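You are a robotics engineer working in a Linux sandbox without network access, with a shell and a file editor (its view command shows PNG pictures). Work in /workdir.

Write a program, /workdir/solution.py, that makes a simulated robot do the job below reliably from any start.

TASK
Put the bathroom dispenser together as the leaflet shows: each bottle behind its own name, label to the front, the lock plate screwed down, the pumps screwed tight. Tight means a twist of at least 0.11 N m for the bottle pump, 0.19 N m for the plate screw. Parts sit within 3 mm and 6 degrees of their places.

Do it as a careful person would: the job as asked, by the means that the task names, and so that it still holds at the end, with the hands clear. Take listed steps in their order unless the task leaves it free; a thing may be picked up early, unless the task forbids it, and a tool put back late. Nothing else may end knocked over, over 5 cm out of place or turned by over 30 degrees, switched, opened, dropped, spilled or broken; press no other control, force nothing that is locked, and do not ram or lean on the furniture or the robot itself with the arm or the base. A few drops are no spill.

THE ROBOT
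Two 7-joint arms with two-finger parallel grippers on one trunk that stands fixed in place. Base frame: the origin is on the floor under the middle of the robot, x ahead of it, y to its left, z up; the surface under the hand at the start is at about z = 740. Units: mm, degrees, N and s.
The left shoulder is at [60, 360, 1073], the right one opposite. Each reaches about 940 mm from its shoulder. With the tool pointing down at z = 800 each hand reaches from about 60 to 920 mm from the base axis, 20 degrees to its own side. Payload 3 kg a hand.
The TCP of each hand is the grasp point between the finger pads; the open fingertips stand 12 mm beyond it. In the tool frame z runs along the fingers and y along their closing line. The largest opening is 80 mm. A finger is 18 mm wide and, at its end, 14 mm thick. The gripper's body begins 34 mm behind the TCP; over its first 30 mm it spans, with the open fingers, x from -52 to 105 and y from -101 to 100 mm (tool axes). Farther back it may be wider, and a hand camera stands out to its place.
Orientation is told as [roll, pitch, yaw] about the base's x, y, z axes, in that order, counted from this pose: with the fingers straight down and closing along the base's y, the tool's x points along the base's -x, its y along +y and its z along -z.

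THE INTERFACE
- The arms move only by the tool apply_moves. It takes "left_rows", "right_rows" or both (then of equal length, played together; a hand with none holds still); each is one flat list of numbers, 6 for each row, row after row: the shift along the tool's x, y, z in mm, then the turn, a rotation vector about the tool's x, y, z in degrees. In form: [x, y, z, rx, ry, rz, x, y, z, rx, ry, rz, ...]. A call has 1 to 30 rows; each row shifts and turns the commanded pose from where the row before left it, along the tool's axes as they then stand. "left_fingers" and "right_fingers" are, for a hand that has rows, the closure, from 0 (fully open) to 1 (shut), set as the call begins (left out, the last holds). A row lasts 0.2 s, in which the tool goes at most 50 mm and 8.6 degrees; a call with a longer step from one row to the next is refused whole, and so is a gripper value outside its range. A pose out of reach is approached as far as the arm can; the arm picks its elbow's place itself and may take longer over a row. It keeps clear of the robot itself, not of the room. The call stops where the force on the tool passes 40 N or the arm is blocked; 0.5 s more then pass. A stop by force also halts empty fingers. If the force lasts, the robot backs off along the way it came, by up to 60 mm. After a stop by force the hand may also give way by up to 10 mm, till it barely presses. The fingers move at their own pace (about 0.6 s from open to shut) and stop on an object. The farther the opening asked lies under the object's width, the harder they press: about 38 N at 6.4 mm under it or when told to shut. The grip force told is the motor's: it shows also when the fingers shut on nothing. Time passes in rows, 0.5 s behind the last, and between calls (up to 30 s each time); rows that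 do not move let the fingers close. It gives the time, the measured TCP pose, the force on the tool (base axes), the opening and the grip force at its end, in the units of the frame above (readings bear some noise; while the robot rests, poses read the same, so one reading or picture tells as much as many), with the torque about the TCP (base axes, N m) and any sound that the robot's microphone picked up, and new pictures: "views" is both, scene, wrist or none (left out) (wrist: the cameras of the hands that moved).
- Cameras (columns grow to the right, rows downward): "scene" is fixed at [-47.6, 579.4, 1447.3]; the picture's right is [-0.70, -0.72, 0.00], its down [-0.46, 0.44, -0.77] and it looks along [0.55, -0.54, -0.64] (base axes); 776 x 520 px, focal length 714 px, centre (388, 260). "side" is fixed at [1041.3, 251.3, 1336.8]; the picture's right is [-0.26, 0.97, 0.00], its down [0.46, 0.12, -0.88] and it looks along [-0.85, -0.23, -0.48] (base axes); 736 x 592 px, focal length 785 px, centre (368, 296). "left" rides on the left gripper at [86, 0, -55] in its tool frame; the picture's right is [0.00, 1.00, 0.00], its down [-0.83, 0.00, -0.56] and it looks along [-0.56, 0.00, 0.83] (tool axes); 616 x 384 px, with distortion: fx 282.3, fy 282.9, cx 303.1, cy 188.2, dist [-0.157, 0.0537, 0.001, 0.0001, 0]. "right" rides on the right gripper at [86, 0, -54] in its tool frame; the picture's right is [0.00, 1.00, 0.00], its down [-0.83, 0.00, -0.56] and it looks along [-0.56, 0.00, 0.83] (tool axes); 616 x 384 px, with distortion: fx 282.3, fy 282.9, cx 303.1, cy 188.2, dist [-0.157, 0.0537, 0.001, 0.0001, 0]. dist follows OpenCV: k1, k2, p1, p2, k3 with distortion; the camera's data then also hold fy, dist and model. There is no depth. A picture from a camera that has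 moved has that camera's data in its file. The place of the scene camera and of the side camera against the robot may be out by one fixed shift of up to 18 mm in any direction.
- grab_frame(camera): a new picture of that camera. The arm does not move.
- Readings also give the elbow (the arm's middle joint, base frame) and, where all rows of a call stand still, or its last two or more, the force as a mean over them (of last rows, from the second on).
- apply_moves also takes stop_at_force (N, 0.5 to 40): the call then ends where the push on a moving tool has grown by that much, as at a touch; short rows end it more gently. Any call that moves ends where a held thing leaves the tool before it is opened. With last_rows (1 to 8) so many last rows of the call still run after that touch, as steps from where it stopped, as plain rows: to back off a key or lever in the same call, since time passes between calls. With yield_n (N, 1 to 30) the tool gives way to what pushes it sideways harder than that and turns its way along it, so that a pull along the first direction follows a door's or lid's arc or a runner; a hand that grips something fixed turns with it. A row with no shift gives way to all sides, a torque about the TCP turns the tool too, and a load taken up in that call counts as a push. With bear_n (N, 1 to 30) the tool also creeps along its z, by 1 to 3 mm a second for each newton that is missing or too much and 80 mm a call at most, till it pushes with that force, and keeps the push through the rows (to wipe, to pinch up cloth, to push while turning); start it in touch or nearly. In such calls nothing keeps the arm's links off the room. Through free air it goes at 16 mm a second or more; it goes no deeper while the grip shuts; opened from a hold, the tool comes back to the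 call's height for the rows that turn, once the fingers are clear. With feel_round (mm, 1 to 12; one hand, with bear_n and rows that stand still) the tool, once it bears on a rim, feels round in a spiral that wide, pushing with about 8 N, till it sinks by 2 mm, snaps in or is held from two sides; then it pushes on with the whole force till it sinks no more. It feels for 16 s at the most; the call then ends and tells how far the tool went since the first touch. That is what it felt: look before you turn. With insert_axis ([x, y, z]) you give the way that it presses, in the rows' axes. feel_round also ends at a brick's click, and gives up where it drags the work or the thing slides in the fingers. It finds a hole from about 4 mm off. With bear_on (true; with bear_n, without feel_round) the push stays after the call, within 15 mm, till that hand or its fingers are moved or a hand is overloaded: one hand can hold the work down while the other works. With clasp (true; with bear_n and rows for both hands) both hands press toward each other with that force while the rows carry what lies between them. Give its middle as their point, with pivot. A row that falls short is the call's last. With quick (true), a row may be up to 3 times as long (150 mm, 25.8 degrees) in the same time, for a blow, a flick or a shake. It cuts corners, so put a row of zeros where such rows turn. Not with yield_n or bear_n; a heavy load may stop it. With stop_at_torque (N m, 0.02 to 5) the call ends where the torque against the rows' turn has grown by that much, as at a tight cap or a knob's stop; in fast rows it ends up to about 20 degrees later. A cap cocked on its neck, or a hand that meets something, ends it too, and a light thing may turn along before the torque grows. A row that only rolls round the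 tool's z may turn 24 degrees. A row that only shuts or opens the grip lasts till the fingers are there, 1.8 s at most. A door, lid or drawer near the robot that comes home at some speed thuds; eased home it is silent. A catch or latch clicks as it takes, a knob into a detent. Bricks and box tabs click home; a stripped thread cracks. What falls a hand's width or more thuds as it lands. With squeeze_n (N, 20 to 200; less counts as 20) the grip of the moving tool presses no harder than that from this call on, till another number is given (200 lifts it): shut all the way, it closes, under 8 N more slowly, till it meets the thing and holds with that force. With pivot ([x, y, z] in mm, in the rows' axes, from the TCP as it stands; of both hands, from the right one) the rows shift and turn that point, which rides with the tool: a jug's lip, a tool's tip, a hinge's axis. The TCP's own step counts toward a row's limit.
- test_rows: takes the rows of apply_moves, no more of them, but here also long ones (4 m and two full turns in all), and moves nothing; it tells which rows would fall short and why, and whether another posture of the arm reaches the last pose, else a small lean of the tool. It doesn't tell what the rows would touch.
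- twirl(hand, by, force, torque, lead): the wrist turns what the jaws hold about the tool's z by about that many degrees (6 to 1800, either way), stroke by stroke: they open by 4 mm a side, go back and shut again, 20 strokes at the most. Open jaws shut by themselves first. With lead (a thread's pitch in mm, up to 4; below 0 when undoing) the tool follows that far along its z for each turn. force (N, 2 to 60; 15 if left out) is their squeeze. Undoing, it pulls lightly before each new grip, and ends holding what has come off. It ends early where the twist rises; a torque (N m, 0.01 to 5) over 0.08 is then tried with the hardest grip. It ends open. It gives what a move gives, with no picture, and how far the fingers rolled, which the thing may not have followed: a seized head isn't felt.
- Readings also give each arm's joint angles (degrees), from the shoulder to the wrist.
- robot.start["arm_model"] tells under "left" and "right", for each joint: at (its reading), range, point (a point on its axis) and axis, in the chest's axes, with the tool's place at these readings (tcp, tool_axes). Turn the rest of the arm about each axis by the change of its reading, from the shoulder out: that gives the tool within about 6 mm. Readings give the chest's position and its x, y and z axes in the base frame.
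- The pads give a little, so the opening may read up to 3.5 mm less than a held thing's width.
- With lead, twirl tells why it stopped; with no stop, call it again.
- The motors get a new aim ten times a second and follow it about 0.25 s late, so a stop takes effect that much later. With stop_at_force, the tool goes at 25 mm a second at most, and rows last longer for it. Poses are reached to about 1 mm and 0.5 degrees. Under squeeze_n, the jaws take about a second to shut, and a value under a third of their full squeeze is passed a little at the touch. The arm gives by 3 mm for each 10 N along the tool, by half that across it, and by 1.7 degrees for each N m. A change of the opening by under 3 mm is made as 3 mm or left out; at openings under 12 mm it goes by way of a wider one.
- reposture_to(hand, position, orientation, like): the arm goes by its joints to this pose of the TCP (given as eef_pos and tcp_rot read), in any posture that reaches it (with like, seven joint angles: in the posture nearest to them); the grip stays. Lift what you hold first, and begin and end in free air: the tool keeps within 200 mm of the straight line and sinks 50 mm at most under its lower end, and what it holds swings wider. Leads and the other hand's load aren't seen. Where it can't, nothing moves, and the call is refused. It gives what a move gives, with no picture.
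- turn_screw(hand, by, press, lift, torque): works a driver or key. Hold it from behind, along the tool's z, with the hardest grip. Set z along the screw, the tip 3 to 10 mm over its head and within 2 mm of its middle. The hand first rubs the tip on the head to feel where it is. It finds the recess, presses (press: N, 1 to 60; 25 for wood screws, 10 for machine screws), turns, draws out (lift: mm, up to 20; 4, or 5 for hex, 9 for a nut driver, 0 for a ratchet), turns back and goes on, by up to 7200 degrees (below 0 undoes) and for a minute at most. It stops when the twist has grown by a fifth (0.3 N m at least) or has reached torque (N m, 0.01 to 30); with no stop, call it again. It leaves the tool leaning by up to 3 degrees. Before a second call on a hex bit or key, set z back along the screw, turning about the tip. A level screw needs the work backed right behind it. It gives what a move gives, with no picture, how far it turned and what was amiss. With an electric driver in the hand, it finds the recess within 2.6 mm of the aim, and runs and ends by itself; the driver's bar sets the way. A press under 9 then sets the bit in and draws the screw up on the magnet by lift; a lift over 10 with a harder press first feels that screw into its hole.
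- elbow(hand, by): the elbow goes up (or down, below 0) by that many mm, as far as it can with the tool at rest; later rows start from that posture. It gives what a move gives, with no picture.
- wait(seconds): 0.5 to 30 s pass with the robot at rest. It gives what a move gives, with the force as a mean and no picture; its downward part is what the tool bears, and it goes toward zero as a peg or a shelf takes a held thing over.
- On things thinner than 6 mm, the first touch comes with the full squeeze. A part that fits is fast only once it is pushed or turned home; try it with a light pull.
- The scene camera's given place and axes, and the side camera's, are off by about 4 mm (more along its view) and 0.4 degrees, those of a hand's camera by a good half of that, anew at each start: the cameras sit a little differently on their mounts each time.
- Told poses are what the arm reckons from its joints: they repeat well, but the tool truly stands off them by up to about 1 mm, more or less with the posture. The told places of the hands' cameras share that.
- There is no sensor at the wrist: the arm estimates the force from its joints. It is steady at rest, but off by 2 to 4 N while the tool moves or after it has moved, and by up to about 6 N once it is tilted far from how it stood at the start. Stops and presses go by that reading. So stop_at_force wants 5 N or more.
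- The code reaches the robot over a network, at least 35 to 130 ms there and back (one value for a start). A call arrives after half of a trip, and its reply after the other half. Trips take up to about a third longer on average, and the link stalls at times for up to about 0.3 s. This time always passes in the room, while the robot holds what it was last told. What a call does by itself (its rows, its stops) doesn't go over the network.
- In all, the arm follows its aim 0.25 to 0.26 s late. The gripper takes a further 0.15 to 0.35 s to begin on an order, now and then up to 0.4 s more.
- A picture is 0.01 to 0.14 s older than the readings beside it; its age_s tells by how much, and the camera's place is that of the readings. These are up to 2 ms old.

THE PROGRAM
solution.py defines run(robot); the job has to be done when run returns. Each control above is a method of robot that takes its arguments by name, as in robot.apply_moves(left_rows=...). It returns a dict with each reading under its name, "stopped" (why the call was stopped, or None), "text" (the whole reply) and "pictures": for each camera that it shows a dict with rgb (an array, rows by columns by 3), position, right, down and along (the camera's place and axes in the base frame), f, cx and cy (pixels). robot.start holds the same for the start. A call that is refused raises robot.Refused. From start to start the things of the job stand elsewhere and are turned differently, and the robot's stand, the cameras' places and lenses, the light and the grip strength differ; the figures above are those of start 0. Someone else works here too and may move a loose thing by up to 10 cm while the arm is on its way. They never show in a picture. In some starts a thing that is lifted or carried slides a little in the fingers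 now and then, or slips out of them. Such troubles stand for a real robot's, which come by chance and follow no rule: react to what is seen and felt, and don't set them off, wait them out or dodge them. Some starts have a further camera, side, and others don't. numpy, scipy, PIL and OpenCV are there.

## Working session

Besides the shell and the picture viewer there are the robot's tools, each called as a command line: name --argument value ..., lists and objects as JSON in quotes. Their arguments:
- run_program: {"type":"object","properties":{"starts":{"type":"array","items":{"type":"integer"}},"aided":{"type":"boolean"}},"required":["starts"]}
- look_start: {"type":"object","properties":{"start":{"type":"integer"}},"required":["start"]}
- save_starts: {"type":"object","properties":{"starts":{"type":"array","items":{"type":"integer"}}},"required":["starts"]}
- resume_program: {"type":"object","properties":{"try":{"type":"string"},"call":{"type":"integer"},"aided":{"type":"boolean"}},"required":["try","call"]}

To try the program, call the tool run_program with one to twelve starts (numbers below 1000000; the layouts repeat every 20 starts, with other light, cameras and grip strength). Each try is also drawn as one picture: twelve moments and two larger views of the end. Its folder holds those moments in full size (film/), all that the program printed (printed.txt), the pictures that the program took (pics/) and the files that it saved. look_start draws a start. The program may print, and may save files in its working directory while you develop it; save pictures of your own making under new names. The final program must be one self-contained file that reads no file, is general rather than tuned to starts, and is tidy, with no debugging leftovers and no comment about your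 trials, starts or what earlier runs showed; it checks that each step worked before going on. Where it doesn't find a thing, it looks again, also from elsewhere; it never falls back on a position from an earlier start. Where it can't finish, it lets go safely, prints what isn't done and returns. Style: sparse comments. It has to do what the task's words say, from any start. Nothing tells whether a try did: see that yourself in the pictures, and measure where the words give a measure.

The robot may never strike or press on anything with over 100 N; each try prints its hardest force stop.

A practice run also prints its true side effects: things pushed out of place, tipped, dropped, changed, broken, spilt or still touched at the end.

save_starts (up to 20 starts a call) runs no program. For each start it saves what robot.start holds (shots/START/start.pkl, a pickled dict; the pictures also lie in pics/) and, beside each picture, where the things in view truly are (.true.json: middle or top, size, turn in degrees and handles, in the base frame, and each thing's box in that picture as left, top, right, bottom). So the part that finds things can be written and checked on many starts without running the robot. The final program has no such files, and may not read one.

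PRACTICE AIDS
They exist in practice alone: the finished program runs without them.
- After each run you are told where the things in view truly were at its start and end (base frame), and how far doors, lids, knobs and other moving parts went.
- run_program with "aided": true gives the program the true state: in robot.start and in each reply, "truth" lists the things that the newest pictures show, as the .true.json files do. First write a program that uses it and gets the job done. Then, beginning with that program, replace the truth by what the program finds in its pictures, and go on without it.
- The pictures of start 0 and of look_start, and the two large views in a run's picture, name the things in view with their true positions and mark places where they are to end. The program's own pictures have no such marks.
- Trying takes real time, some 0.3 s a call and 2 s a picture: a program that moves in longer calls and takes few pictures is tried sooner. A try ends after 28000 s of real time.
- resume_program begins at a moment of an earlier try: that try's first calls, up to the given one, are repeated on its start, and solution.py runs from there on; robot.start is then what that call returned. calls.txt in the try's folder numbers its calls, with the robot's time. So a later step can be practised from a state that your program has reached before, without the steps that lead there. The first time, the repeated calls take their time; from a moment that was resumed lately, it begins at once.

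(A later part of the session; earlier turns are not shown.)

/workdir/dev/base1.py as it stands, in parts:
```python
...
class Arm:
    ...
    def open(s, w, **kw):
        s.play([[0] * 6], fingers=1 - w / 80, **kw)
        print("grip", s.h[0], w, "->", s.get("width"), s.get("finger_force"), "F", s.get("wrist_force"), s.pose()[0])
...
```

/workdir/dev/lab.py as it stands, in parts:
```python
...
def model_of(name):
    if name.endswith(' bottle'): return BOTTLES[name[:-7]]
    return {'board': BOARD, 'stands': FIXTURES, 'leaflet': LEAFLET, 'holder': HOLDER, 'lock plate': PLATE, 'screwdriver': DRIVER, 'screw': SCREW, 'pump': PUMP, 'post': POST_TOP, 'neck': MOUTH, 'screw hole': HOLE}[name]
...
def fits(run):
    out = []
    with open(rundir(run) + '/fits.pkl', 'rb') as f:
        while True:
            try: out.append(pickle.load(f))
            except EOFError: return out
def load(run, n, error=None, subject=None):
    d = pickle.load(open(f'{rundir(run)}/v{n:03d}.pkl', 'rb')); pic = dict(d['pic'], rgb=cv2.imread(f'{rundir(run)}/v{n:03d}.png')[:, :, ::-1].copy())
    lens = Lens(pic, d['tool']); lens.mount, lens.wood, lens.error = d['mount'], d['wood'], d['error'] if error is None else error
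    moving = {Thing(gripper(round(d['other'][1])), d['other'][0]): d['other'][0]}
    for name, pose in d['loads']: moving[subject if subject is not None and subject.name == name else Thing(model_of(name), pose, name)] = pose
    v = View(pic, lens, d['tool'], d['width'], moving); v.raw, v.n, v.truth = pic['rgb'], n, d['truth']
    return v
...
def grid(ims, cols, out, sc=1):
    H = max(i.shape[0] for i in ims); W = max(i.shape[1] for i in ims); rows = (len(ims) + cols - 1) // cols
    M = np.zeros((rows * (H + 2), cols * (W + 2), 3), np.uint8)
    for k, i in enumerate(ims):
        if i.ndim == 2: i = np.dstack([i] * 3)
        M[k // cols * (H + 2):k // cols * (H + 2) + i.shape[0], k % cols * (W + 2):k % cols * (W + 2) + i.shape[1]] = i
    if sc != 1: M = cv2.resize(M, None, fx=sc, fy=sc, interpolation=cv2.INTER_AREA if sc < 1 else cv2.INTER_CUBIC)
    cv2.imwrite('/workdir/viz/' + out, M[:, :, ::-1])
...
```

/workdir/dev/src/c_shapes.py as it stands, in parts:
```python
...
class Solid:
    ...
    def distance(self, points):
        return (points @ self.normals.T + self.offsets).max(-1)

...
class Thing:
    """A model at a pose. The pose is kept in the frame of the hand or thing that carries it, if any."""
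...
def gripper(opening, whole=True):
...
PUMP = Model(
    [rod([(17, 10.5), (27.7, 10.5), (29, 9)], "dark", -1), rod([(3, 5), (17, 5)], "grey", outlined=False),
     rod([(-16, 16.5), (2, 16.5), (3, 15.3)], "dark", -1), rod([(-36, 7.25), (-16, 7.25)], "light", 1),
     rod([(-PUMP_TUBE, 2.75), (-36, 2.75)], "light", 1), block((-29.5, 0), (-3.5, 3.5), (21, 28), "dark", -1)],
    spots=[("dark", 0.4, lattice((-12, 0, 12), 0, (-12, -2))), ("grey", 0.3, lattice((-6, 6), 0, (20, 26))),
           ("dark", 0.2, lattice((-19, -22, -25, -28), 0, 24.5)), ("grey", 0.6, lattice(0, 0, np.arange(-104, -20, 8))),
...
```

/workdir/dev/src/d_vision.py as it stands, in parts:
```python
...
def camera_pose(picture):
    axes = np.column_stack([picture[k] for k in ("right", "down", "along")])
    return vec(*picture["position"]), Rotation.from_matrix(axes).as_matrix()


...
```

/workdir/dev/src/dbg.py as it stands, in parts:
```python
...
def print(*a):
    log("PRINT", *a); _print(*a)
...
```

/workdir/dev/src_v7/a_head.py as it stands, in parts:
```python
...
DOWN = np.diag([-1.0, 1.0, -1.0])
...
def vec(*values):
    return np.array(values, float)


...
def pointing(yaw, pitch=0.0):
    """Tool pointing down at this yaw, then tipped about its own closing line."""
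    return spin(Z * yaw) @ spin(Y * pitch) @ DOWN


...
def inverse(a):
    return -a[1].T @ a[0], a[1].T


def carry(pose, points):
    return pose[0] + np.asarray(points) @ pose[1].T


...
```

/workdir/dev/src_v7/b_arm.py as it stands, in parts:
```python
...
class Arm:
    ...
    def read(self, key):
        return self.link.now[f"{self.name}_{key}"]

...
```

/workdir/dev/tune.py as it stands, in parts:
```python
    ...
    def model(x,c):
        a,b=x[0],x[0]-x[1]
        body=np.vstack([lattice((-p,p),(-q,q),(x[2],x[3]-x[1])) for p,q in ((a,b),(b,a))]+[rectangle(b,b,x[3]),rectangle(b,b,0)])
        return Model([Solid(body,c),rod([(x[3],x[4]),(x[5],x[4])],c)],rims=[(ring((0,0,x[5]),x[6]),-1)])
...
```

```bash
cd /workdir; cat dev/src/d_vision.py; cat dev/sum.sh; cat dev/show.py
```

```text
# ---------------------------------------------------------------- vision

# log(green / red) and log(blue / green), counted from the board's wood
HUES = {"wood": (0, 0), "shadow": (-0.08, -0.15), "plain": (0.21, 0.37), "table": (0.41, 0.28),
        "green": (0.66, 0.15), "orange": (-0.17, -0.42), "yellow": (0.15, -0.24)}
PAD_THICKNESS = 9.4
GOOD_MATCH, SURE_MATCH = 0.45, 0.72
PRINTED = 0.09
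NEAR, WIDE = (6, 4, 3, 2, 2), (12, 9, 6, 4, 3, 2, 2)


def ramp(value, low, high):
    return np.clip((value - low) / (high - low), 0, 1)


def sample(image, pixels):
    shape = pixels.shape[:-1]
    flat = np.float32(pixels).reshape(-1, 2)
    pad = np.vstack([flat, np.zeros((256 - len(flat) % 256, 2), np.float32)]).reshape(-1, 256, 2)
    values = cv2.remap(image, pad, None, cv2.INTER_LINEAR, borderMode=cv2.BORDER_REPLICATE)
    return values.reshape(-1, *image.shape[2:])[:len(flat)].reshape(shape + image.shape[2:])


def camera_pose(picture):
    axes = np.column_stack([picture[k] for k in ("right", "down", "along")])
    return vec(*picture["position"]), Rotation.from_matrix(axes).as_matrix()


class Lens:
    """One hand's camera, with what is learned about it: the error of its mount, and how it sees the wood."""

    def __init__(self, picture, tool):
        self.mount = compose(inverse(tool), camera_pose(picture))
        self.focal, self.centre = vec(picture["f"], picture.get("fy", picture["f"])), vec(picture["cx"], picture["cy"])
        self.distortion = picture.get("dist", [0] * 5)
        self.size = vec(*picture["rgb"].shape[1::-1])
        self.error = np.zeros(6)
        self.wood = None

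    def project(self, local):
        depth = np.maximum(local[..., 2], 0.4 * np.linalg.norm(local, axis=-1))
        x, y = local[..., 0] / depth, local[..., 1] / depth
        k1, k2, p1, p2, k3 = self.distortion
        r2 = x * x + y * y
        gain = 1 + r2 * (k1 + r2 * (k2 + r2 * k3))
        x, y = x * gain + 2 * p1 * x * y + p2 * (r2 + 2 * x * x), y * gain + p1 * (r2 + 2 * y * y) + 2 * p2 * x * y
        return np.stack([x, y], -1) * self.focal + self.centre


class Sight:
    """What a hand's camera takes in with the tool at a pose. `moving` maps things in the way to their poses."""

    def __init__(self, lens, tool, opening, moving):
        self.lens, self.opening = lens, opening
        self.hand = Thing(gripper(round(opening), False), tool)
        self.moving = {thing: Thing(thing.model, pose) for thing, pose in moving.items()}

    @property
    def eye(self):
        return compose(compose(self.hand.pose, self.lens.mount), (self.lens.error[:3], spin(self.lens.error[3:])))

    def project(self, points):
        origin, axes = self.eye
        return self.lens.project((points - origin) @ axes)

    def framed(self, pixels, margin=3):
        return np.all((pixels > margin) & (pixels < self.lens.size - margin), axis=-1)

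    def blinds(self, others, subject=None):
        moving = [copy for thing, copy in self.moving.items() if thing is not subject]
        return [self.hand, *moving, *(thing for thing in others if thing is not subject)]

    def sees(self, points, others=(), subject=None, grow=1.0):
        seen, origin = self.framed(self.project(points)), self.eye[0]
        for thing in self.blinds(others, subject):
            if seen.any():
                seen[seen] = ~thing.hides(origin, points[seen], grow)
        return seen


class View(Sight):
    """A picture, with a map for each colour."""

    def __init__(self, picture, lens, tool, opening, moving):
        super().__init__(lens, (tool[0], camera_pose(picture)[1] @ lens.mount[1].T), opening, moving)
        smooth = cv2.GaussianBlur(np.float32(picture["rgb"]), (0, 0), 0.8) + 3
        red, green, blue = smooth.transpose(2, 0, 1)
        warm = (green > 0.6 * red) & (green < 0.88 * red) & (blue > 0.45 * green) & (blue < 0.78 * green) & (red > 50)
        if lens.wood is None or warm.mean() > 0.2:
            lens.wood = np.median(smooth[warm], axis=0) if warm.any() else vec(150, 115, 74)
        self.rgb = np.float32(smooth / lens.wood[1])
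        logs = np.log(smooth / lens.wood)
        self.shade = np.float32(logs[..., 1])
        a, b = logs[..., 1] - logs[..., 0], logs[..., 2] - logs[..., 1]
        cost = np.stack([2 * (a - u) ** 2 + (b - v) ** 2 for u, v in HUES.values()]) / 0.04
        odds = np.exp(cost.min(0) - cost)
        black, hues = ramp(-self.shade, 1.1, 1.5), dict(zip(HUES, odds / odds.sum(0)))
        maps = {name: share * (1 - black) for name, share in hues.items()}
        maps["steel"] = ramp(a + b, 0.06, 0.36) * (1 - hues["green"])
        maps["wood"] += maps.pop("shadow")
        maps["dark"] = np.maximum(maps["plain"] * ramp(-self.shade, 0.0, 0.5), black)
        maps["light"] = maps["plain"] * ramp(self.shade, -0.3, 0.15)
        maps["grey"] = maps["plain"] + black
        self.maps = {name: np.float32(share) for name, share in maps.items()}

    def open_area(self, others, colour, level):
        """Where the picture can show a colour at a height: not behind known things, nor in front of like ones."""
        area = np.ones(self.shade.shape, np.uint8)
        for thing in self.blinds(others):
            for solid in thing.model.solids:
                corners = carry(thing.pose, solid.corners)
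                if not alike(solid.colour, colour):
                    if corners[:, 2].max() < level:
                        continue
                    corners[:, 2] = np.maximum(corners[:, 2], level)
                pixels = self.project(np.vstack([corners, (corners + corners[::-1]) / 2]))
                if solid is not PALM and self.framed(pixels, -150).any():
                    cv2.fillConvexPoly(area, cv2.convexHull(np.int32(pixels)), 0)
        return np.float32(cv2.erode(area, np.ones((3, 3), np.uint8)))


def alike(colour, other):
    pair = {colour, other}
    return colour is None or colour == other != "wood" or pair <= {"light", "grey", "dark", "steel"} and pair != {"light", "dark"}


def share_of(colour, points, views, others=(), subject=None):
    """The colour's share at those of the points that the views show."""
    shares = [sample(view.maps[colour], view.project(points))[view.sees(points, others, subject)] for view in views]
    return np.concatenate(shares)


def lettering(view, points):
    """How much dark print a grid of points shows."""
    patch = sample(view.shade, view.project(points))
    return float(np.percentile(cv2.morphologyEx(patch, cv2.MORPH_BLACKHAT, np.ones((9, 9))), 92))


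def search(model, stances, views, centre, half, others, fineness=50):
    """Slides the model's spots over the level plane through `centre`. Returns three (score, pose) for each stance."""
    colours, weights, points = zip(*[(colour, weight / len(points), point)
                                     for colour, weight, points in model.spots for point in points])
    radius = np.linalg.norm(points, axis=1).max()
    cell = float(np.clip(radius / fineness, 1.5, 5))
    pad = int(radius / cell) + 2
    nx, ny = (2 * int(h / cell) + 1 for h in half)
    grid = lattice(np.arange(nx + 2 * pad) - nx // 2 - pad, np.arange(ny + 2 * pad) - ny // 2 - pad, 0) * cell
    grid = grid.reshape(nx + 2 * pad, -1, 3) + centre

    @lru_cache(None)
    def layer(colour, z):
        total, count = 0.03, 0.1
        for view in views:
            pixels = view.project(grid + Z * z)
            seen = sample(view.open_area(others, colour, centre[2] + z), pixels) * view.framed(pixels)
            total, count = total + seen * sample(view.maps[colour], pixels), count + seen
        return np.float32(total / count)

    found = []
    for tilt, height, yaws in stances:
        tilted = np.array(points) @ tilt.T
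        layers = [np.float32(weight) * layer(colour, 3 * round((height + z) / 3)) for colour, weight, z in zip(colours, weights, tilted[:, 2])]
        scores = np.zeros((len(yaws), nx, ny), np.float32)
        for score, yaw in zip(scores, yaws):
            for values, (i, j) in zip(layers, np.int32(np.rint(pad + tilted @ spin(Z * yaw)[:2].T / cell)).tolist()):
                score += values[i:i + nx, j:j + ny]
        top = scores.max(0)
        found.append([])
        for _ in range(3):
            i, j = np.unravel_index(top.argmax(), top.shape)
            found[-1].append((top[i, j], (grid[i + pad, j + pad] + Z * height, spin(Z * yaws[scores[:, i, j].argmax()]) @ tilt)))
            cv2.circle(top, (int(j), int(i)), 4, -9, -1)
    return found


def outline(thing, view, others=()):
    """Visible points of a thing's edges in its own frame, their outward directions in the picture, their tones."""
    pose = thing.pose
    to_camera = compose(inverse(view.eye), pose)
    eye = inverse(to_camera)[0]
    loops = [(rim, tone, None) for rim, tone in thing.model.rims]
    for solid in thing.model.solids:
        local = carry(to_camera, solid.corners)
        if solid.outlined and local[:, 2].min() > 5:
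            hull = cv2.convexHull(np.float32(1000 * local[:, :2] / local[:, 2:]), returnPoints=False)[:, 0]
            against_room = thing.crosswise and solid.tone != STEEL
            loops.append((solid.corners[hull], 0 if against_room else solid.tone, solid))
    found = [(np.zeros((0, 3)), np.zeros((0, 2)), np.zeros(0))]
    for loop, tone, owner in loops:
        loop = np.vstack([loop, loop[:1]])
        pixels = view.lens.project(carry(to_camera, loop))
        run = np.concatenate([[0], np.cumsum(np.linalg.norm(np.diff(pixels, axis=0), axis=1))])
        n = int(np.clip(run[-1] / 3, 16, 150))
        marks = (np.arange(n) + 0.5) / n * run[-1]
        points, before, after = (np.column_stack([np.interp((marks + d) % run[-1], run, loop[:, k]) for k in range(3)])
                                 for d in (0, -1, 1))
        along = unit(view.lens.project(carry(to_camera, after)) - view.lens.project(carry(to_camera, before)) + 1e-9)
        turning = np.sign(np.sum(pixels[:-1, 0] * pixels[1:, 1] - pixels[1:, 0] * pixels[:-1, 1]))
        keep = np.ones(n, bool)
        for solid in thing.model.solids:
            if solid is not owner:
                same = owner is not None and solid.colour == owner.colour
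                keep &= ~solid.crossed(eye, points, far=9 if same else 1, grow=0.6 if same else -0.3)
        found.append((points[keep], turning * along[keep, ::-1] * (1, -1), np.full(keep.sum(), tone)))
    points, outward, tones = (np.concatenate(column) for column in zip(*found))
    seen = view.sees(carry(pose, points), others, thing)
    return points[seen], outward[seen], tones[seen]


def seams(view):
    """The outline of the lines where the black pads meet the fingers."""
    y = view.opening / 2 + PAD_THICKNESS
    points = np.vstack([lattice(np.linspace(-7, 6, 16), (-y, y), -5), lattice(9, (-y, y), np.linspace(-3, 8, 16))])
    ahead = points + np.repeat([X, -Z], 32, axis=0)
    along = unit(view.project(carry(view.hand.pose, ahead)) - view.project(carry(view.hand.pose, points)))
    across = along[:, ::-1] * (1, -1)
    return points, across * np.sign(across[:, :1] * points[:, 1:2]), -np.ones(len(points))


def nearest_edges(view, pixels, outward, tones, reach):
    """For each outline point: how far off the likeliest edge lies, and how strong it is."""
    steps = np.arange(-reach - 1, reach + 1.01, 0.5)
    profiles = [sample(image, pixels[:, None] + steps[:, None] * outward[:, None]) for image in (view.rgb, view.maps["steel"])]
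    drop, steel = (profile[:, :-2] - profile[:, 2:] for profile in profiles)
    contrast = np.linalg.norm(drop, axis=-1)
    kinds = {1: 1.3 * drop[..., 2], -1: -0.8 * (drop[..., 0] + drop[..., 1]), STEEL: steel + contrast / 4,
             SHINY: np.maximum(1.3 * drop[..., 2], 0.4 * steel + contrast / 4)}
    strength = np.select([tones[:, None] == tone for tone in kinds], list(kinds.values()), contrast)
    left, middle, right = strength[:, :-2], strength[:, 1:-1], strength[:, 2:]
    peaks = np.where((middle >= left) & (middle >= right), np.maximum(middle, 0), 0)
    k = (np.sqrt(peaks) * np.exp(-0.5 * (steps[2:-2] / reach) ** 2)).argmax(1)
    rows = np.arange(len(k))
    left, middle, right = left[rows, k], middle[rows, k], right[rows, k]
    between = np.clip((right - left) / (2 * (2 * middle - left - right) + 1e-6), -0.5, 0.5)
    return steps[2:-2][k] + 0.5 * between, peaks[rows, k]


def fit(thing, views, others=(), play=FLAT, frame=LEVEL, reaches=NEAR, lens=None):
    """Moves a thing till its edges lie on those in the views. Returns how well they match, from 0 to 1.

    `play` is how far it may shift and turn along the frame's axes. With `lens`, that one's mount is corrected too.
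    """
    p, R = thing.pose
    spread = np.concatenate([play, [2, 2, 4, 0.3, 0.3, 0.3] if lens else []])
    free = np.flatnonzero(spread)
    x = np.concatenate([np.zeros(6), lens.error if lens else []])

    def misses(x):
        thing.pose = p + frame @ x[:3], spin(frame @ x[3:6]) @ R
        if lens:
            lens.error = x[6:].copy()
        return np.concatenate([((view.project(carry(owner.pose, points)) - edges) * outward).sum(1)
                               for owner, view, points, outward, edges in pairs])

    for reach in reaches:
        seen = [(thing, view, *outline(thing, view, others)) for view in views]
        count = sum(len(entry[2]) for entry in seen)
        if lens:
            seen += [(view.hand, view, *seams(view)) for view in views]
        pairs, weights = [], []
        for owner, view, points, outward, tones in seen:
            world = carry(owner.pose, points)
            near = 170 / np.linalg.norm(world - view.eye[0], axis=1, keepdims=True)
            pixels, zoom = view.project(world), np.clip(near, 1, 3 if owner is thing else 1)
            offset, strength = nearest_edges(view, pixels, outward * zoom, tones, reach)
            pairs.append((owner, view, points, outward / zoom, pixels + offset[:, None] * outward * zoom))
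            weights.append(ramp(strength, 0.02, 0.10))
        weights, miss = np.concatenate(weights), misses(x)
        J = np.column_stack([(misses(x + 0.01 * np.eye(len(x))[k]) - miss) / 0.01 for k in free])
        step, stiffness = np.zeros(len(free)), spread[free] ** -2.0
        for _ in range(6):
            w = weights / (1 + ((miss + J @ step) / (0.3 * reach)) ** 2)
            step = -np.linalg.solve(J.T * w @ J + np.diag(stiffness), J.T * w @ miss + stiffness * x[free])
        x[free] += step
        good = weights * (np.abs(misses(x)) < 1.2)
    colours = [share for colour, weight, points in thing.model.spots if weight > 0 and (colour != "wood" or thing.model is BOARD)
               for share in share_of(colour, carry(thing.pose, points), views, others, thing)]
    thing.match = good[:count].sum() / max(count, 10) * ramp((sum(colours) + 0.3) / (len(colours) + 1), 0.08, 0.3)
    return thing.match


class Patch:
    """A part of a picture at two pixels to the mm, as a map of what stands out from its ground."""

    def __init__(self, view, centre, half, others):
        self.view, self.scale = view, 2 * norm(centre - view.eye[0]) / view.lens.focal[0]
        self.corner = view.project(centre) - half / self.scale
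        rows, columns = np.indices((2 * half + 1,) * 2)
        pixels = self.corner + np.stack([columns, rows], -1) / self.scale
        logs = np.log(sample(view.rgb, pixels))
        paler, finer = self.relief(logs[..., 2] - logs[..., 0], 51), self.relief(logs[..., 1], 21)
        found = np.minimum(1, ramp(paler, 0.02, 0.25) + ramp(np.abs(finer), 0.03, 0.4))
        found *= sample(view.open_area(others, "wood", centre[2]), pixels) * view.framed(pixels)
        grain = 0.1 * ((rows + columns) % 2)  # keeps faint marks from correlating well
        self.map = np.float32(found + grain)

    @staticmethod
    def relief(image, size):
        coded = np.uint8(np.clip(128 + 100 * (image - np.median(image)), 0, 255))
        return (np.float32(coded) - cv2.medianBlur(coded, size)) / 100

    def project(self, points):
        return (self.view.project(points) - self.corner) * self.scale

    def likeness(self, thing, places, half=28):
        """How well the thing's shape fits with its middle at each place."""
        shape = np.zeros((2 * half + 1,) * 2, np.uint8)
        for solid in thing.model.solids:
            corners = self.project(carry(thing.pose, solid.corners)) - self.project(thing.middle) + half
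            cv2.fillConvexPoly(shape, cv2.convexHull(np.int32(16 * corners)), 255, cv2.LINE_8, 4)
        scores = cv2.matchTemplate(self.map, cv2.GaussianBlur(np.float32(shape), (0, 0), 1), cv2.TM_CCOEFF_NORMED)
        return sample(scores, self.project(places) - half)


def fit_area(thing, views, others):
    """Like `fit`, for a thing that is too small and shiny to go by its edges."""
    patches = [Patch(view, thing.middle, 56, others) for view in views if view.sees(thing.marks, others, thing).mean() > 0.6]
    places, best = thing.middle + lattice(*[np.arange(-9, 9.1, 0.5)] * 2, 0), (0, thing.pose)
    for turn in range(-180, 180, 5 if thing.lies else 360) if patches else ():
        R = spin(Z * turn * thing.lies) @ thing.R
        ghost = Thing(thing.model, (thing.middle - R @ thing.model.middle, R))
        scores = np.mean([patch.likeness(ghost, places) for patch in patches], axis=0)
        scores -= 0.08 * (thing.found and thing.lies and abs(turn) > 45)
        if scores.max() > best[0]:
            best = scores.max(), (places[scores.argmax()] - R @ thing.model.middle, R)
    thing.match, thing.pose = ramp(best[0], 0.45, 0.95), best[1]
    return thing.match


def centre_of(model, guess, view, name):
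    """Where the round top of a post or a neck is."""
    top = Thing(model, upright(guess), name)
    if fit(top, [view], (), vec(4, 4, 0, 0, 0, 0)) < GOOD_MATCH:
        raise Trouble(f"the {name} does not show where it should")
    return top.p
#!/bin/bash
# sum.sh RUN: short account of each start's log
for d in /workdir/runs/$1*; do echo "--- $(basename $d)"; grep -E "PRINT|INJECT|heard: (thud|cra)|Error|passed|blocked| # (shift|stand_up|put_aside)" $d/log.txt | cut -c1-${W:-125} | head -${N:-14}; done
# show.py run view[:name] ... : overlays of the fits made on those views
exec(open('/workdir/dev/lab.py').read())
run=sys.argv[1]; F=fits(run); ims=[]; sc=float(os.environ.get('SC',1)); size=os.environ.get('SIZE'); gain=float(os.environ.get('GAIN',1))
for a in sys.argv[2:]:
    n,_,name=a.partition(':'); n=int(n)
    fs=[f for f in F if n in f['views'] and name in f['name']]
    if not fs: ims.append(draw(load(run,n),[],sc=sc,text=str(n),gain=gain)); continue
    last={f['name']:f for f in fs}; ts=[]; 
    held=[f for f in last.values() if f['held']]
    T={k:Thing(model_of(k),f['after'],k) for k,f in last.items()}
    v=load(run,n,fs[-1]['error'],T[held[0]['name']] if held else None)
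    o=[Thing(model_of(k),p,k) for k,p in fs[-1]['others'] if k not in T or (k in('screw','pump'))]
    t=T[fs[-1]['name']]
    at=t.at(*eval(os.environ['AT'])) if 'AT' in os.environ else t.middle
    ims.append(draw(v,list(T.values()) if not os.environ.get('RAW') else [],sc=sc,others=o,crop=at if size else None,size=size and tuple(map(int,size.split('x'))),text='%d %s'%(n,' '.join('%s %.2f'%(k[:6],f['match']) for k,f in last.items())),gain=gain))
grid(ims,int(os.environ.get('COLS',2)),'m1.png')
```

```bash
cd /workdir; ls runs/044_start60 | grep -v '^v[0-9]' | head -60; grep -n "=====" runs/044_start60/log.txt | tail -16; awk '/===== put a pump on the shampoo/{c++} c==2' runs/044_start60/log.txt | cut -c1-200 | head -40
```

```text
calls.txt
film
film.png
fits.pkl
log.txt
pics
printed.txt
solution.py
state000.pkl
state037.pkl
state069.pkl
state110.pkl
state125.pkl
state157.pkl
state176.pkl
state202.pkl
state228.pkl
state256.pkl
state297.pkl
state342.pkl
state380.pkl
state402.pkl
state422.pkl
state450.pkl
state485.pkl
state531.pkl
state611.pkl
state658.pkl
state712.pkl
state734.pkl
state756.pkl
state781.pkl
state806.pkl
state831.pkl
state856.pkl
414: 892 ===== tighten the right screw call 342
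451: 958 ===== tighten the right screw call 380
475: 984 ===== tighten the left screw call 402
499:1009 ===== put the screwdriver back call 422
522:1060 ===== put a pump on the lotion bottle call 450
562:1120 ===== tighten the pump on the lotion bottle call 485
588:1201 ===== put a pump on the shower gel bottle call 531
678:1366 ===== tighten the pump on the shower gel bottle call 611
704:1444 ===== put a pump on the shampoo bottle call 658
751:1569 ===== put a pump on the shampoo bottle call 712
772:1599 ===== put a pump on the shampoo bottle call 734
793:1630 ===== put a pump on the shampoo bottle call 756
814:1663 ===== put a pump on the shampoo bottle call 781
835:1696 ===== put a pump on the shampoo bottle call 806
856:1728 ===== put a pump on the shampoo bottle call 831
877:1762 ===== put a pump on the shampoo bottle call 856
1569 ===== put a pump on the shampoo bottle call 712
1569 # set_pump shampoo bottle call 712
1569   plan pump ('0.28', 'left', 'yaw 90 z-5 lean-0 open50') 0.1s
1569 # find pump call 712
1572  view 156 left [449.3 299.2 964.2] [-0.2, 17.9, 29.8] q [ 15  -9 -10 144  10  60  29] elb [  92  367 1398]
1572   fit pump       m0.92 v156 [421.4 273.9 766.8] yaw -90.4 tilt 90.0 d [0.2 0.2 0. ] 0.0  | err  -0.4   0.3   0.0 tyaw 90 tilt 90
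1572 # stand_up pump  call 714
1572 # fetch pump  call 714
1572   plan pump ('3.30', 'left', 'yaw -90 z-3 lean35 open50') 0.1s
1572 # pick pump  call 714
1578  view 157 left [422.  277.6 965.3] [0.0, 35.0, -90.6] q [ 28 -12  -2 149 -36  64 -42] elb [  75  356 1399]
1578   fit pump       m0.95 v157 [421.2 273.8 766.8] yaw -90.4 tilt 90.0 d [-0.2 -0.1  0. ] 0.0  | err  -0.6   0.2   0.0 tyaw 90 tilt 90
1580  view 158 left [420.8 276.6 806.9] [0.0, 34.9, -90.4] q [ 26  13  -4 148 -48  44 -25] elb [ 199  297 1361]
1580   fit pump       m0.87 v158 [421.2 273.5 766.8] yaw -90.5 tilt 90.0 d [-0.  -0.3  0. ] 0.1  | err  -0.6  -0.1   0.0 tyaw 90 tilt 90
1581   settle -> None l [420.9 276.6 806.9] [0.0, 34.9, -90.4] F [1.3, 0.4, 1.6] Tz 0.09 w 51.5
1582    >> stopped in row 3 (left hand): the force on the tool changed by as much as was asked; the commanded pose now lies on the row's line
1582   sink -> True l [422.1 275.9 802.6] [0.5, 34.0, -89.9] F [-0.2, 3.3, 3.2] Tz 0.16 w 51.5
1582 PRINT Could not put a pump on the shampoo bottle: the fingers met something on their way to the pump.
1594 # find holder call 731
1599  view 159 left [424.9  48.9 961.4] [0.7, -13.6, -0.7] q [ 28  -6  14 146 -16  31  55] elb [  94  320 1395]
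1599   fit holder     m0.96 v159 [513.6  53.1 750.3] yaw 0.3 tilt 0.0 d [0.1 0.  0. ] 0.0  | err  -0.4   0.1   2.3 tyaw 0 tilt 0
```

View /workdir/runs/044_start60/film.png

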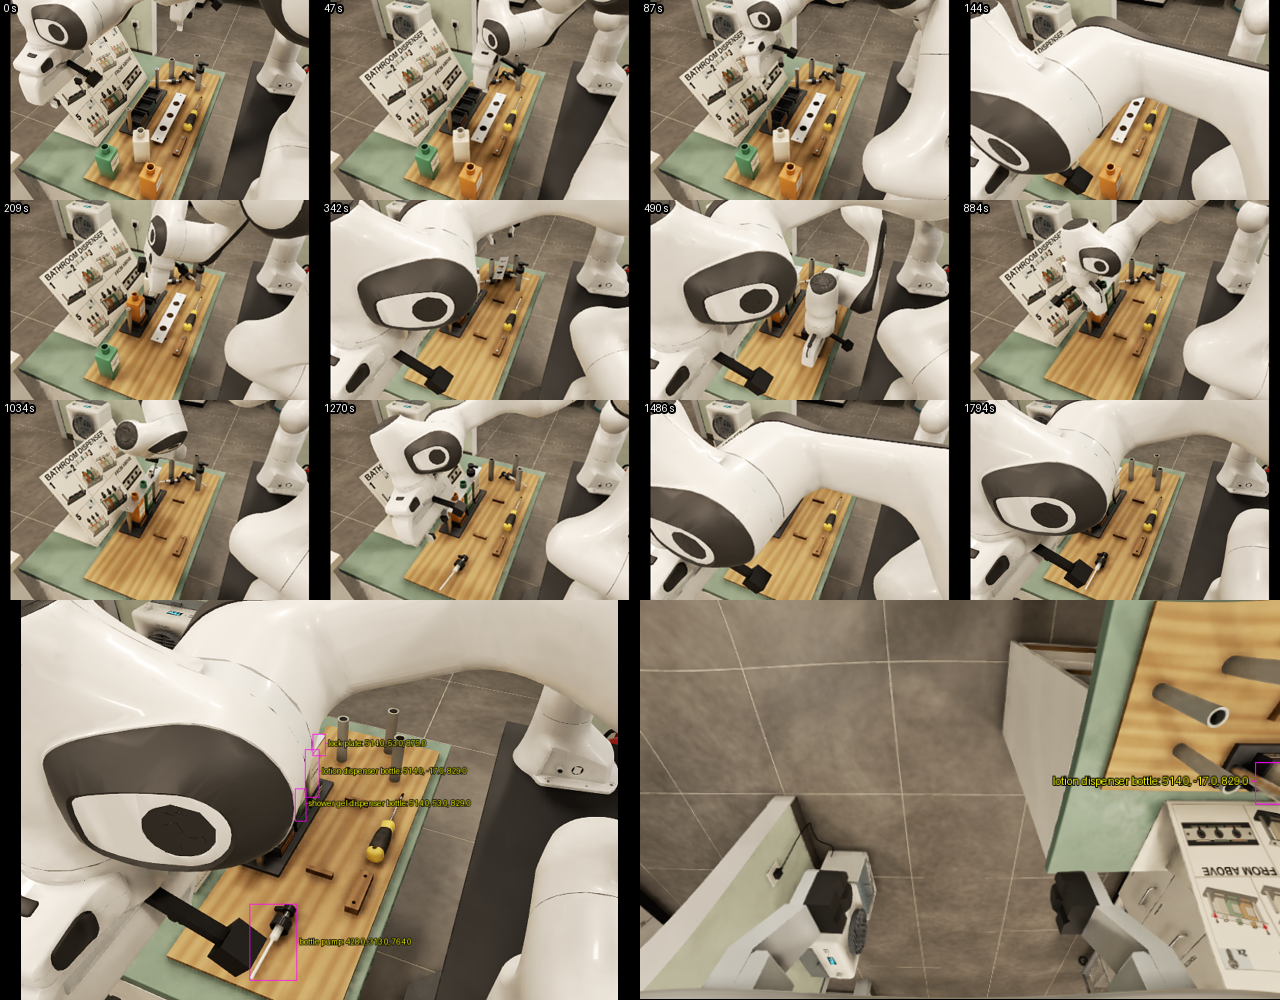

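```bash
cd /workdir; sed -n 704,750p runs/044_start60/log.txt | cut -c1-190; ls runs/044_start60/film; grep -n "sink -> True" runs/044_start60/log.txt | tail -9 | cut -c1-160
```

```text
1444 ===== put a pump on the shampoo bottle call 658
1444 # set_pump shampoo bottle call 658
1444   plan pump None 0.0s
1444 # find pump call 658
1453  view 146 right [ 440.9 -191.7  965.3] [0.0, 17.9, 30.1] q [ 14  -4  10 138  -1  64  -5] elb [ 113 -331 1394]
1453   fit pump       m0.93 v146 [ 424.  -210.   766.8] yaw -21.1 tilt 90.0 d [0.4 3.5 0. ] 6.1  | err   0.2   0.7   0.0 tyaw 159 tilt 90
1453 # stand_up pump  call 662
1453 # fetch pump  call 662
1453   plan pump None 0.0s
1453 # shift pump  call 662
1486 # pick pump  call 663
1494  view 147 left [ 315.9 -191.1  964.4] [0.0, 19.9, 173.5] q [ -67  -20  133  121   -6   36 -112] elb [  53  190 1352]
1494   fit pump       m0.88 v147 [ 423.2 -210.4  766.8] yaw -21.0 tilt 90.0 d [-0.8 -0.4  0. ] 0.1  | err  -0.6   0.3   0.0 tyaw 159 tilt 90
1496  view 148 left [ 314.8 -191.4  807.7] [0.0, 19.9, 173.5] q [ -78  -38  146  120    4   19 -115] elb [  53  107 1279]
1496   fit pump       m0.88 v148 [ 423.3 -210.2  766.8] yaw -20.9 tilt 90.0 d [0.1 0.2 0. ] 0.1  | err  -0.5   0.4   0.0 tyaw 159 tilt 90
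1497   settle -> None l [ 315.4 -192.5  807.1] [0.0, 19.9, 174.0] F [0.3, -0.4, 0.3] Tz 0.08 w 59.8
1500   sink -> False l [ 314.9 -192.1  769.9] [0.0, 19.9, 174.0] F [0.4, -0.6, 1.1] Tz 0.0 w 59.8
1502   close_on -> None l [ 314.9 -192.2  770.2] [0.0, 19.9, 174.0] F [0.3, -0.7, 1.2] Tz -0.02 w 3.7
1503 # set_down left  call 673
1503   low way [ 315.3 -192.1  884.9] [405.8 327.3 884.8] [421.4 385.3 884.8]
1516   sink -> False l [422.2 385.4 773.6] [0.0, 19.9, 90.0] F [0.6, -0.3, 1.7] Tz 0.13 w 3.5
1518    >> stopped in row 9 (left hand): the force on the tool changed by as much as was asked; the commanded pose now lies on the row's line
1518   sink -> True l [421.7 384.8 764.9] [0.0, 20.0, 90.0] F [1.2, -0.3, 3.2] Tz -0.08 w 3.5
1518   lower -> -5.0 l [421.7 384.8 764.9] [0.0, 20.0, 90.0] F [1.2, -0.3, 3.2] Tz -0.08 w 3.5
1518 # withdraw  call 677
1522 # find pump call 680
1526  view 149 left [457.4 320.8 966.6] [-0.1, 17.9, -0.1] q [-50 -12  54 140  11  65  -4] elb [ 101  305 1392]
1532  view 150 left [519.  320.2 964.7] [0.0, -13.9, 179.9] q [ -36    1   41  132    0   61 -176] elb [ 148  357 1388]
1535  view 151 left [483.2 417.9 989.9] [0.0, -13.8, -120.1] q [ -49  -12   37  140   20   60 -145] elb [  98  328 1396]
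1535 # spot pump   call 686
1535   fit pump       m0.83 v149,150,151 [421.1 273.8 766.8] yaw -90.4 tilt 90.0 d [0.1 1.  0. ] 0.4  | err -12.5   0.3   0.0 tyaw 90 tilt 90
1535   fit pump       m0.92 v149,150,151 [421.3 274.1 766.8] yaw -90.3 tilt 90.0 d [0.2 1.3 0. ] 0.3  | err  -0.6   0.5   0.0 tyaw 90 tilt 90
1538  view 152 left [499.9 328.6 965.3] [0.3, -13.9, -150.1] q [ -41   -4   42  137   12   58 -157] elb [ 124  342 1393]
1538   fit pump       m0.93 v152 [421.1 273.9 766.8] yaw -90.0 tilt 90.0 d [-0.2 -0.2  0. ] 0.3  | err  -1.0   0.4   0.0 tyaw 90 tilt 90
1538   plan pump ('0.88', 'left', 'yaw -90 z-3 lean35 open50') 0.1s
1538 # pick pump  call 688
1542  view 153 left [421.  277.5 965.8] [0.1, 35.1, -90.1] q [-45 -39  73 152   5  55 -75] elb [ -11  175 1333]
1542   fit pump       m0.95 v153 [421.2 273.7 766.8] yaw -90.5 tilt 90.0 d [ 0.1 -0.2  0. ] 0.5  | err  -0.6   0.1   0.0 tyaw 90 tilt 90
1544  view 154 left [420.8 276.1 808.1] [-0.2, 34.6, -90.6] q [-80 -38 115 152  11  32 -67] elb [  96  128 1300]
1544   fit pump       m0.88 v154 [421.1 273.7 766.8] yaw -90.5 tilt 90.0 d [-0.  0.  0.] 0.0  | err  -0.7   0.1   0.0 tyaw 90 tilt 90
1548   settle -> None l [420.7 276.7 807.2] [0.0, 35.1, -90.4] F [0.5, 0.2, 2.7] Tz -0.02 w 49.6
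1549    >> stopped in row 4 (left hand): the force on the tool changed by as much as was asked; the commanded pose now lies on the row's line
1549   sink -> True l [421.5 277.  801. ] [0.8, 34.0, -89.6] F [-0.6, 3.4, 4.9] Tz 0.15 w 49.6
1549 PRINT Could not put a pump on the shampoo bottle: the fingers met something on their way to the pump.
1564 # find holder call 709
1569  view 155 left [425.9  47.5 965.7] [0.0, -13.8, -0.1] q [ 28  -6  14 146 -15  30  54] elb [  91  321 1396]
1569   fit holder     m0.95 v155 [513.5  53.1 750.3] yaw 0.3 tilt 0.0 d [-0.5  1.7  0. ] 0.2  | err  -0.5   0.1   2.3 tyaw 0 tilt 0
00_0s.png
01_47s.png
02_87s.png
03_144s.png
04_209s.png
05_342s.png
06_490s.png
07_884s.png
08_1034s.png
09_1270s.png
10_1486s.png
11_1794s.png
726:1518   sink -> True l [421.7 384.8 764.9] [0.0, 20.0, 90.0] F [1.2, -0.3, 3.2] Tz -0.08 w 3.5
746:1549   sink -> True l [421.5 277.  801. ] [0.8, 34.0, -89.6] F [-0.6, 3.4, 4.9] Tz 0.15 w 49.6
767:1582   sink -> True l [422.1 275.9 802.6] [0.5, 34.0, -89.9] F [-0.2, 3.3, 3.2] Tz 0.16 w 51.5
788:1613   sink -> True l [422.1 277.5 801.4] [0.3, 33.9, -90.1] F [1.0, 1.4, 2.0] Tz 0.01 w 49.9
809:1646   sink -> True l [421.7 277.  801.7] [0.5, 34.1, -89.7] F [0.1, 2.8, 2.4] Tz -0.03 w 50.2
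830:1679   sink -> True l [421.2 277.  805.4] [-0.3, 35.0, -90.7] F [1.5, 0.2, 2.3] Tz -0.05 w 49.0
851:1712   sink -> True l [421.9 277.4 801.8] [0.6, 34.1, -90.2] F [1.5, 1.4, 1.7] Tz 0.23 w 49.0
872:1745   sink -> True l [422.2 277.2 804.8] [0.0, 35.0, -90.4] F [0.8, 1.7, 2.9] Tz -0.08 w 49.0
893:1778   sink -> True l [422.3 276.9 802.1] [0.7, 34.0, -90.0] F [0.2, 1.3, 1.7] Tz -0.11 w 49.0
```

```bash
cd /workdir; cat dev/lab.py | head -60; cat dev/t33.py | head -30
```

```text
# offline bench: loads the sources and the views and fits that a dev run saved
import os; os.environ['OMP_NUM_THREADS']='1'; os.environ['OPENBLAS_NUM_THREADS']='1'
import glob, pickle, sys, time
import numpy as np
np.set_printoptions(suppress=True, precision=2, linewidth=220)
SRC = sorted(glob.glob('/workdir/dev/src/[a-z]_*.py'))
exec(compile(''.join(open(f).read() for f in SRC), 'src', 'exec'), globals())
def model_of(name):
    if name.endswith(' bottle'): return BOTTLES[name[:-7]]
    return {'board': BOARD, 'stands': FIXTURES, 'leaflet': LEAFLET, 'holder': HOLDER, 'lock plate': PLATE, 'screwdriver': DRIVER, 'screw': SCREW, 'pump': PUMP, 'post': POST_TOP, 'neck': MOUTH, 'screw hole': HOLE}[name]
def rundir(r): return sorted(glob.glob(f'/workdir/runs/{r}*'))[-1] if '_' in str(r) else sorted(glob.glob(f'/workdir/runs/*_start{r}'))[-1]
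def fits(run):
    out = []
    with open(rundir(run) + '/fits.pkl', 'rb') as f:
        while True:
            try: out.append(pickle.load(f))
            except EOFError: return out
def load(run, n, error=None, subject=None):
    d = pickle.load(open(f'{rundir(run)}/v{n:03d}.pkl', 'rb')); pic = dict(d['pic'], rgb=cv2.imread(f'{rundir(run)}/v{n:03d}.png')[:, :, ::-1].copy())
    lens = Lens(pic, d['tool']); lens.mount, lens.wood, lens.error = d['mount'], d['wood'], d['error'] if error is None else error
    moving = {Thing(gripper(round(d['other'][1])), d['other'][0]): d['other'][0]}
    for name, pose in d['loads']: moving[subject if subject is not None and subject.name == name else Thing(model_of(name), pose, name)] = pose
    v = View(pic, lens, d['tool'], d['width'], moving); v.raw, v.n, v.truth = pic['rgb'], n, d['truth']
    return v
def replay(run, f, when='after'):
    t = Thing(model_of(f['name']), f[when], f['name'])
    return t, [load(run, n, f['error'], t if f['held'] else None) for n in f['views']], [Thing(model_of(n), p, n) for n, p in f['others']]
def grid(ims, cols, out, sc=1):
    H = max(i.shape[0] for i in ims); W = max(i.shape[1] for i in ims); rows = (len(ims) + cols - 1) // cols
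    M = np.zeros((rows * (H + 2), cols * (W + 2), 3), np.uint8)
    for k, i in enumerate(ims):
        if i.ndim == 2: i = np.dstack([i] * 3)
        M[k // cols * (H + 2):k // cols * (H + 2) + i.shape[0], k % cols * (W + 2):k % cols * (W + 2) + i.shape[1]] = i
    if sc != 1: M = cv2.resize(M, None, fx=sc, fy=sc, interpolation=cv2.INTER_AREA if sc < 1 else cv2.INTER_CUBIC)
    cv2.imwrite('/workdir/viz/' + out, M[:, :, ::-1])
def draw(view, things, sc=2, crop=None, others=(), size=None, text='', gain=1):
    im = cv2.resize(np.uint8(np.clip(view.raw * float(gain), 0, 255)), None, fx=sc, fy=sc, interpolation=cv2.INTER_CUBIC)
    for t in things:
        P, n, tone = outline(t, view, [o for o in (*things, *others) if o is not t])
        for u, k in zip(view.project(carry(t.pose, P)), tone):
            cv2.circle(im, tuple(np.int32(((u + .5) * sc - .5) * 16)), 14, {0: (255, 0, 255), 1: (255, 0, 0), -1: (0, 255, 255), 2: (0, 255, 0), 3: (255, 0, 0)}[int(k)], -1, cv2.LINE_AA, 4)
    if crop is not None:
        u = np.int32(view.project(vec(*crop)) * sc); w, h = size or (300, 300)
        im = np.pad(im, ((2000, 2000), (2000, 2000), (0, 0)))[2000 + u[1] - h // 2:2000 + u[1] + h // 2, 2000 + u[0] - w // 2:2000 + u[0] + w // 2]
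    im = np.ascontiguousarray(im[::-1, ::-1])
    if text: cv2.putText(im, text, (3, 14), cv2.FONT_HERSHEY_SIMPLEX, 0.45, (255, 255, 255), 1, cv2.LINE_AA)
    return im
def classes(view):
    col = dict(wood=(150, 100, 40), table=(150, 220, 200), green=(0, 200, 0), orange=(255, 100, 0), yellow=(255, 255, 0), dark=(0, 0, 200), light=(255, 255, 255))
    return np.uint8(np.clip(sum(view.maps[k][..., None] * vec(*c) for k, c in col.items()), 0, 255) * (0.5 + 0.5 * view.open_area([])[..., None]))[::-1, ::-1]
def resid(thing, view, others=(), reach=2):
    p, o, t = outline(thing, view, others); px = view.project(carry(thing.pose, p)); off, s = nearest_edges(view, px, o, t, reach)
    return p, off * np.linalg.norm(carry(thing.pose, p) - view.eye[0], axis=1) / 282, s
src=open('/workdir/dev/mock.py').read().split("if __name__")[0]; exec(src)
_clear=Hand.is_clear; N=[0]
def _ic(self,goals,o):
    r=_clear(self,goals,o); N[0]+=1
    if r: NOTES.append('[z%d n%d]'%(goals[1][0][2]-854,N[0])); N[0]=0
    return r
Hand.is_clear=_ic
for n in map(int,sys.argv[1:]):
    m,job=setup(n,np.random.default_rng(n+int(os.environ.get('RND',0)))); NOTES.clear(); t0=time.time()
    job.survey()
    for name,step in iter(lambda: next(job.pending()),None):
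        if 'lay' in name: break
        try: step()
        except Trouble as e: print('  T',name,e); break
    print('L%d %.0fs'%(n,time.time()-t0),' '.join(NOTES),'|','; '.join('%s: %s %.0f'%(*k,v[0]) for k,v in m.seen.items()),flush=True)
```

```bash
cd /workdir; cat > dev/t35.py <<'E'
exec(open('/workdir/dev/lab.py').read())
F=fits('044_start60'); f=[f for f in F if 158 in f['views']][-1]
things=[Thing(model_of(n),p,n) for n,p in f['others']]+[Thing(PUMP,f['after'],'the pump')]
for z in (801,773):
  tool=vec(421.2,276.7,z),pointing(-90.4,35)
  g=gripper(50)
  for t in things:
    c=carry(inverse(tool),carry(t.pose,t.model.cloud))
    d=[(s.distance(c).min(),i) for i,s in enumerate(g.solids)]
    if min(d)[0]<45: print(z,t.name,t.p,'%.1f solid %d'%min(d), c[g.solids[min(d)[1]].distance(c).argmin()])
E
python3 dev/t35.py; SC=1 COLS=2 RAW=1 python3 dev/show.py 044_start60 158 157
```

```text
801 holder [513.51  53.08 750.25] 14.9 solid 4 [ -35.54   90.18 -111.87]
801 lock plate [513.46  53.72 872.25] 8.6 solid 4 [ -31.81   69.53 -109.26]
801 shampoo bottle [513.13 123.08 762.25] 38.2 solid 8 [ -67.58   67.91 -130.64]
801 screw [514.28 175.35 881.25] 16.8 solid 4 [ -35.07   93.71 -117.64]
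801 the pump [421.18 273.5  766.75] 9.9 solid 0 [-18.27  15.46  21.87]
773 stands [427.63  50.79 750.25] 41.8 solid 4 [-60.87 -81.26 -34.38]
773 holder [513.51  53.08 750.25] 13.9 solid 4 [ -33.04   94.73 -115.65]
773 lock plate [513.46  53.72 872.25] 12.9 solid 8 [ -17.76   69.63 -139.71]
773 shampoo bottle [513.13 123.08 762.25] 23.8 solid 8 [ -51.52   67.91 -153.58]
773 screw [514.28 175.35 881.25] 22.4 solid 4 [ -28.27   93.75 -132.41]
773 the pump [421.18 273.5  766.75] 7.1 solid 1 [-4.74 16.44  2.55]
```

View /workdir/runs/044_start60/film/10_1486s.png

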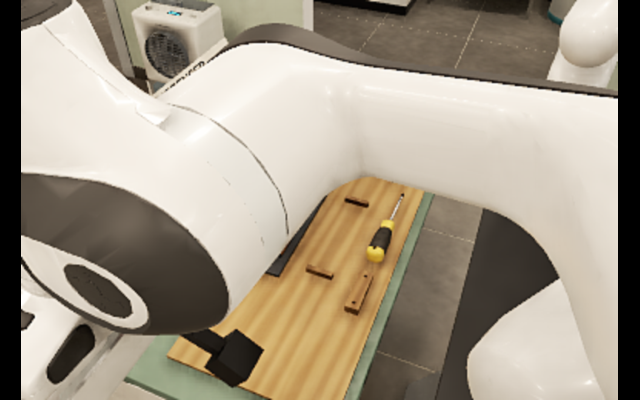

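```bash
cd /workdir; ls shots | head -30 | tr '\n' ' '; cat > dev/t36.py <<'E'
exec(open('/workdir/dev/lab.py').read())
ims=[]
for n in map(int,sys.argv[1:]):
  s=pickle.load(open(f'/workdir/shots/{n}/start.pkl','rb'))
  for cam in ('side','scene'):
    if cam not in s['pictures']: continue
    pic=s['pictures'][cam]; o,A=camera_pose(pic); sc=3
    for name in ('left','right'):
        tool=vec(*s[name+'_eef_pos']),Rotation.from_euler('xyz',s[name+'_tcp_rot'],degrees=True).as_matrix()@DOWN
        pr=lambda P:(((P-o)@A)[...,:2]/((P-o)@A)[...,2:]*pic['f']+(pic['cx'],pic['cy']))
        im=cv2.resize(pic['rgb'],None,fx=sc,fy=sc,interpolation=cv2.INTER_CUBIC)
        for sol in gripper(80).solids:
            cv2.polylines(im,[cv2.convexHull(np.int32(pr(carry(tool,sol.corners))*sc))],True,(255,0,0),1)
        u=np.int32(pr(carry(tool,vec(0,0,-100)))*sc)
        if 0<u[0]<im.shape[1] and 0<u[1]<im.shape[0]:
            ims.append(cv2.resize(np.pad(im,((600,600),(600,600),(0,0)))[600+u[1]-450:600+u[1]+450,600+u[0]-500:600+u[0]+500],None,fx=.55,fy=.55,interpolation=cv2.INTER_AREA))
            print(n,cam,name,s[name+'_tcp_rot'])
grid(ims[:4],2,'m1.png')
E
python3 dev/t36.py 0
```

```text
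0 1 10 11 12 13 14 15 16 17 18 19 2 3 4 5 6 7 8 9 0 side left [-0.1, -0.1, 0.1]
0 side right [0.0, 0.0, 0.0]
0 scene left [-0.1, -0.1, 0.1]
```

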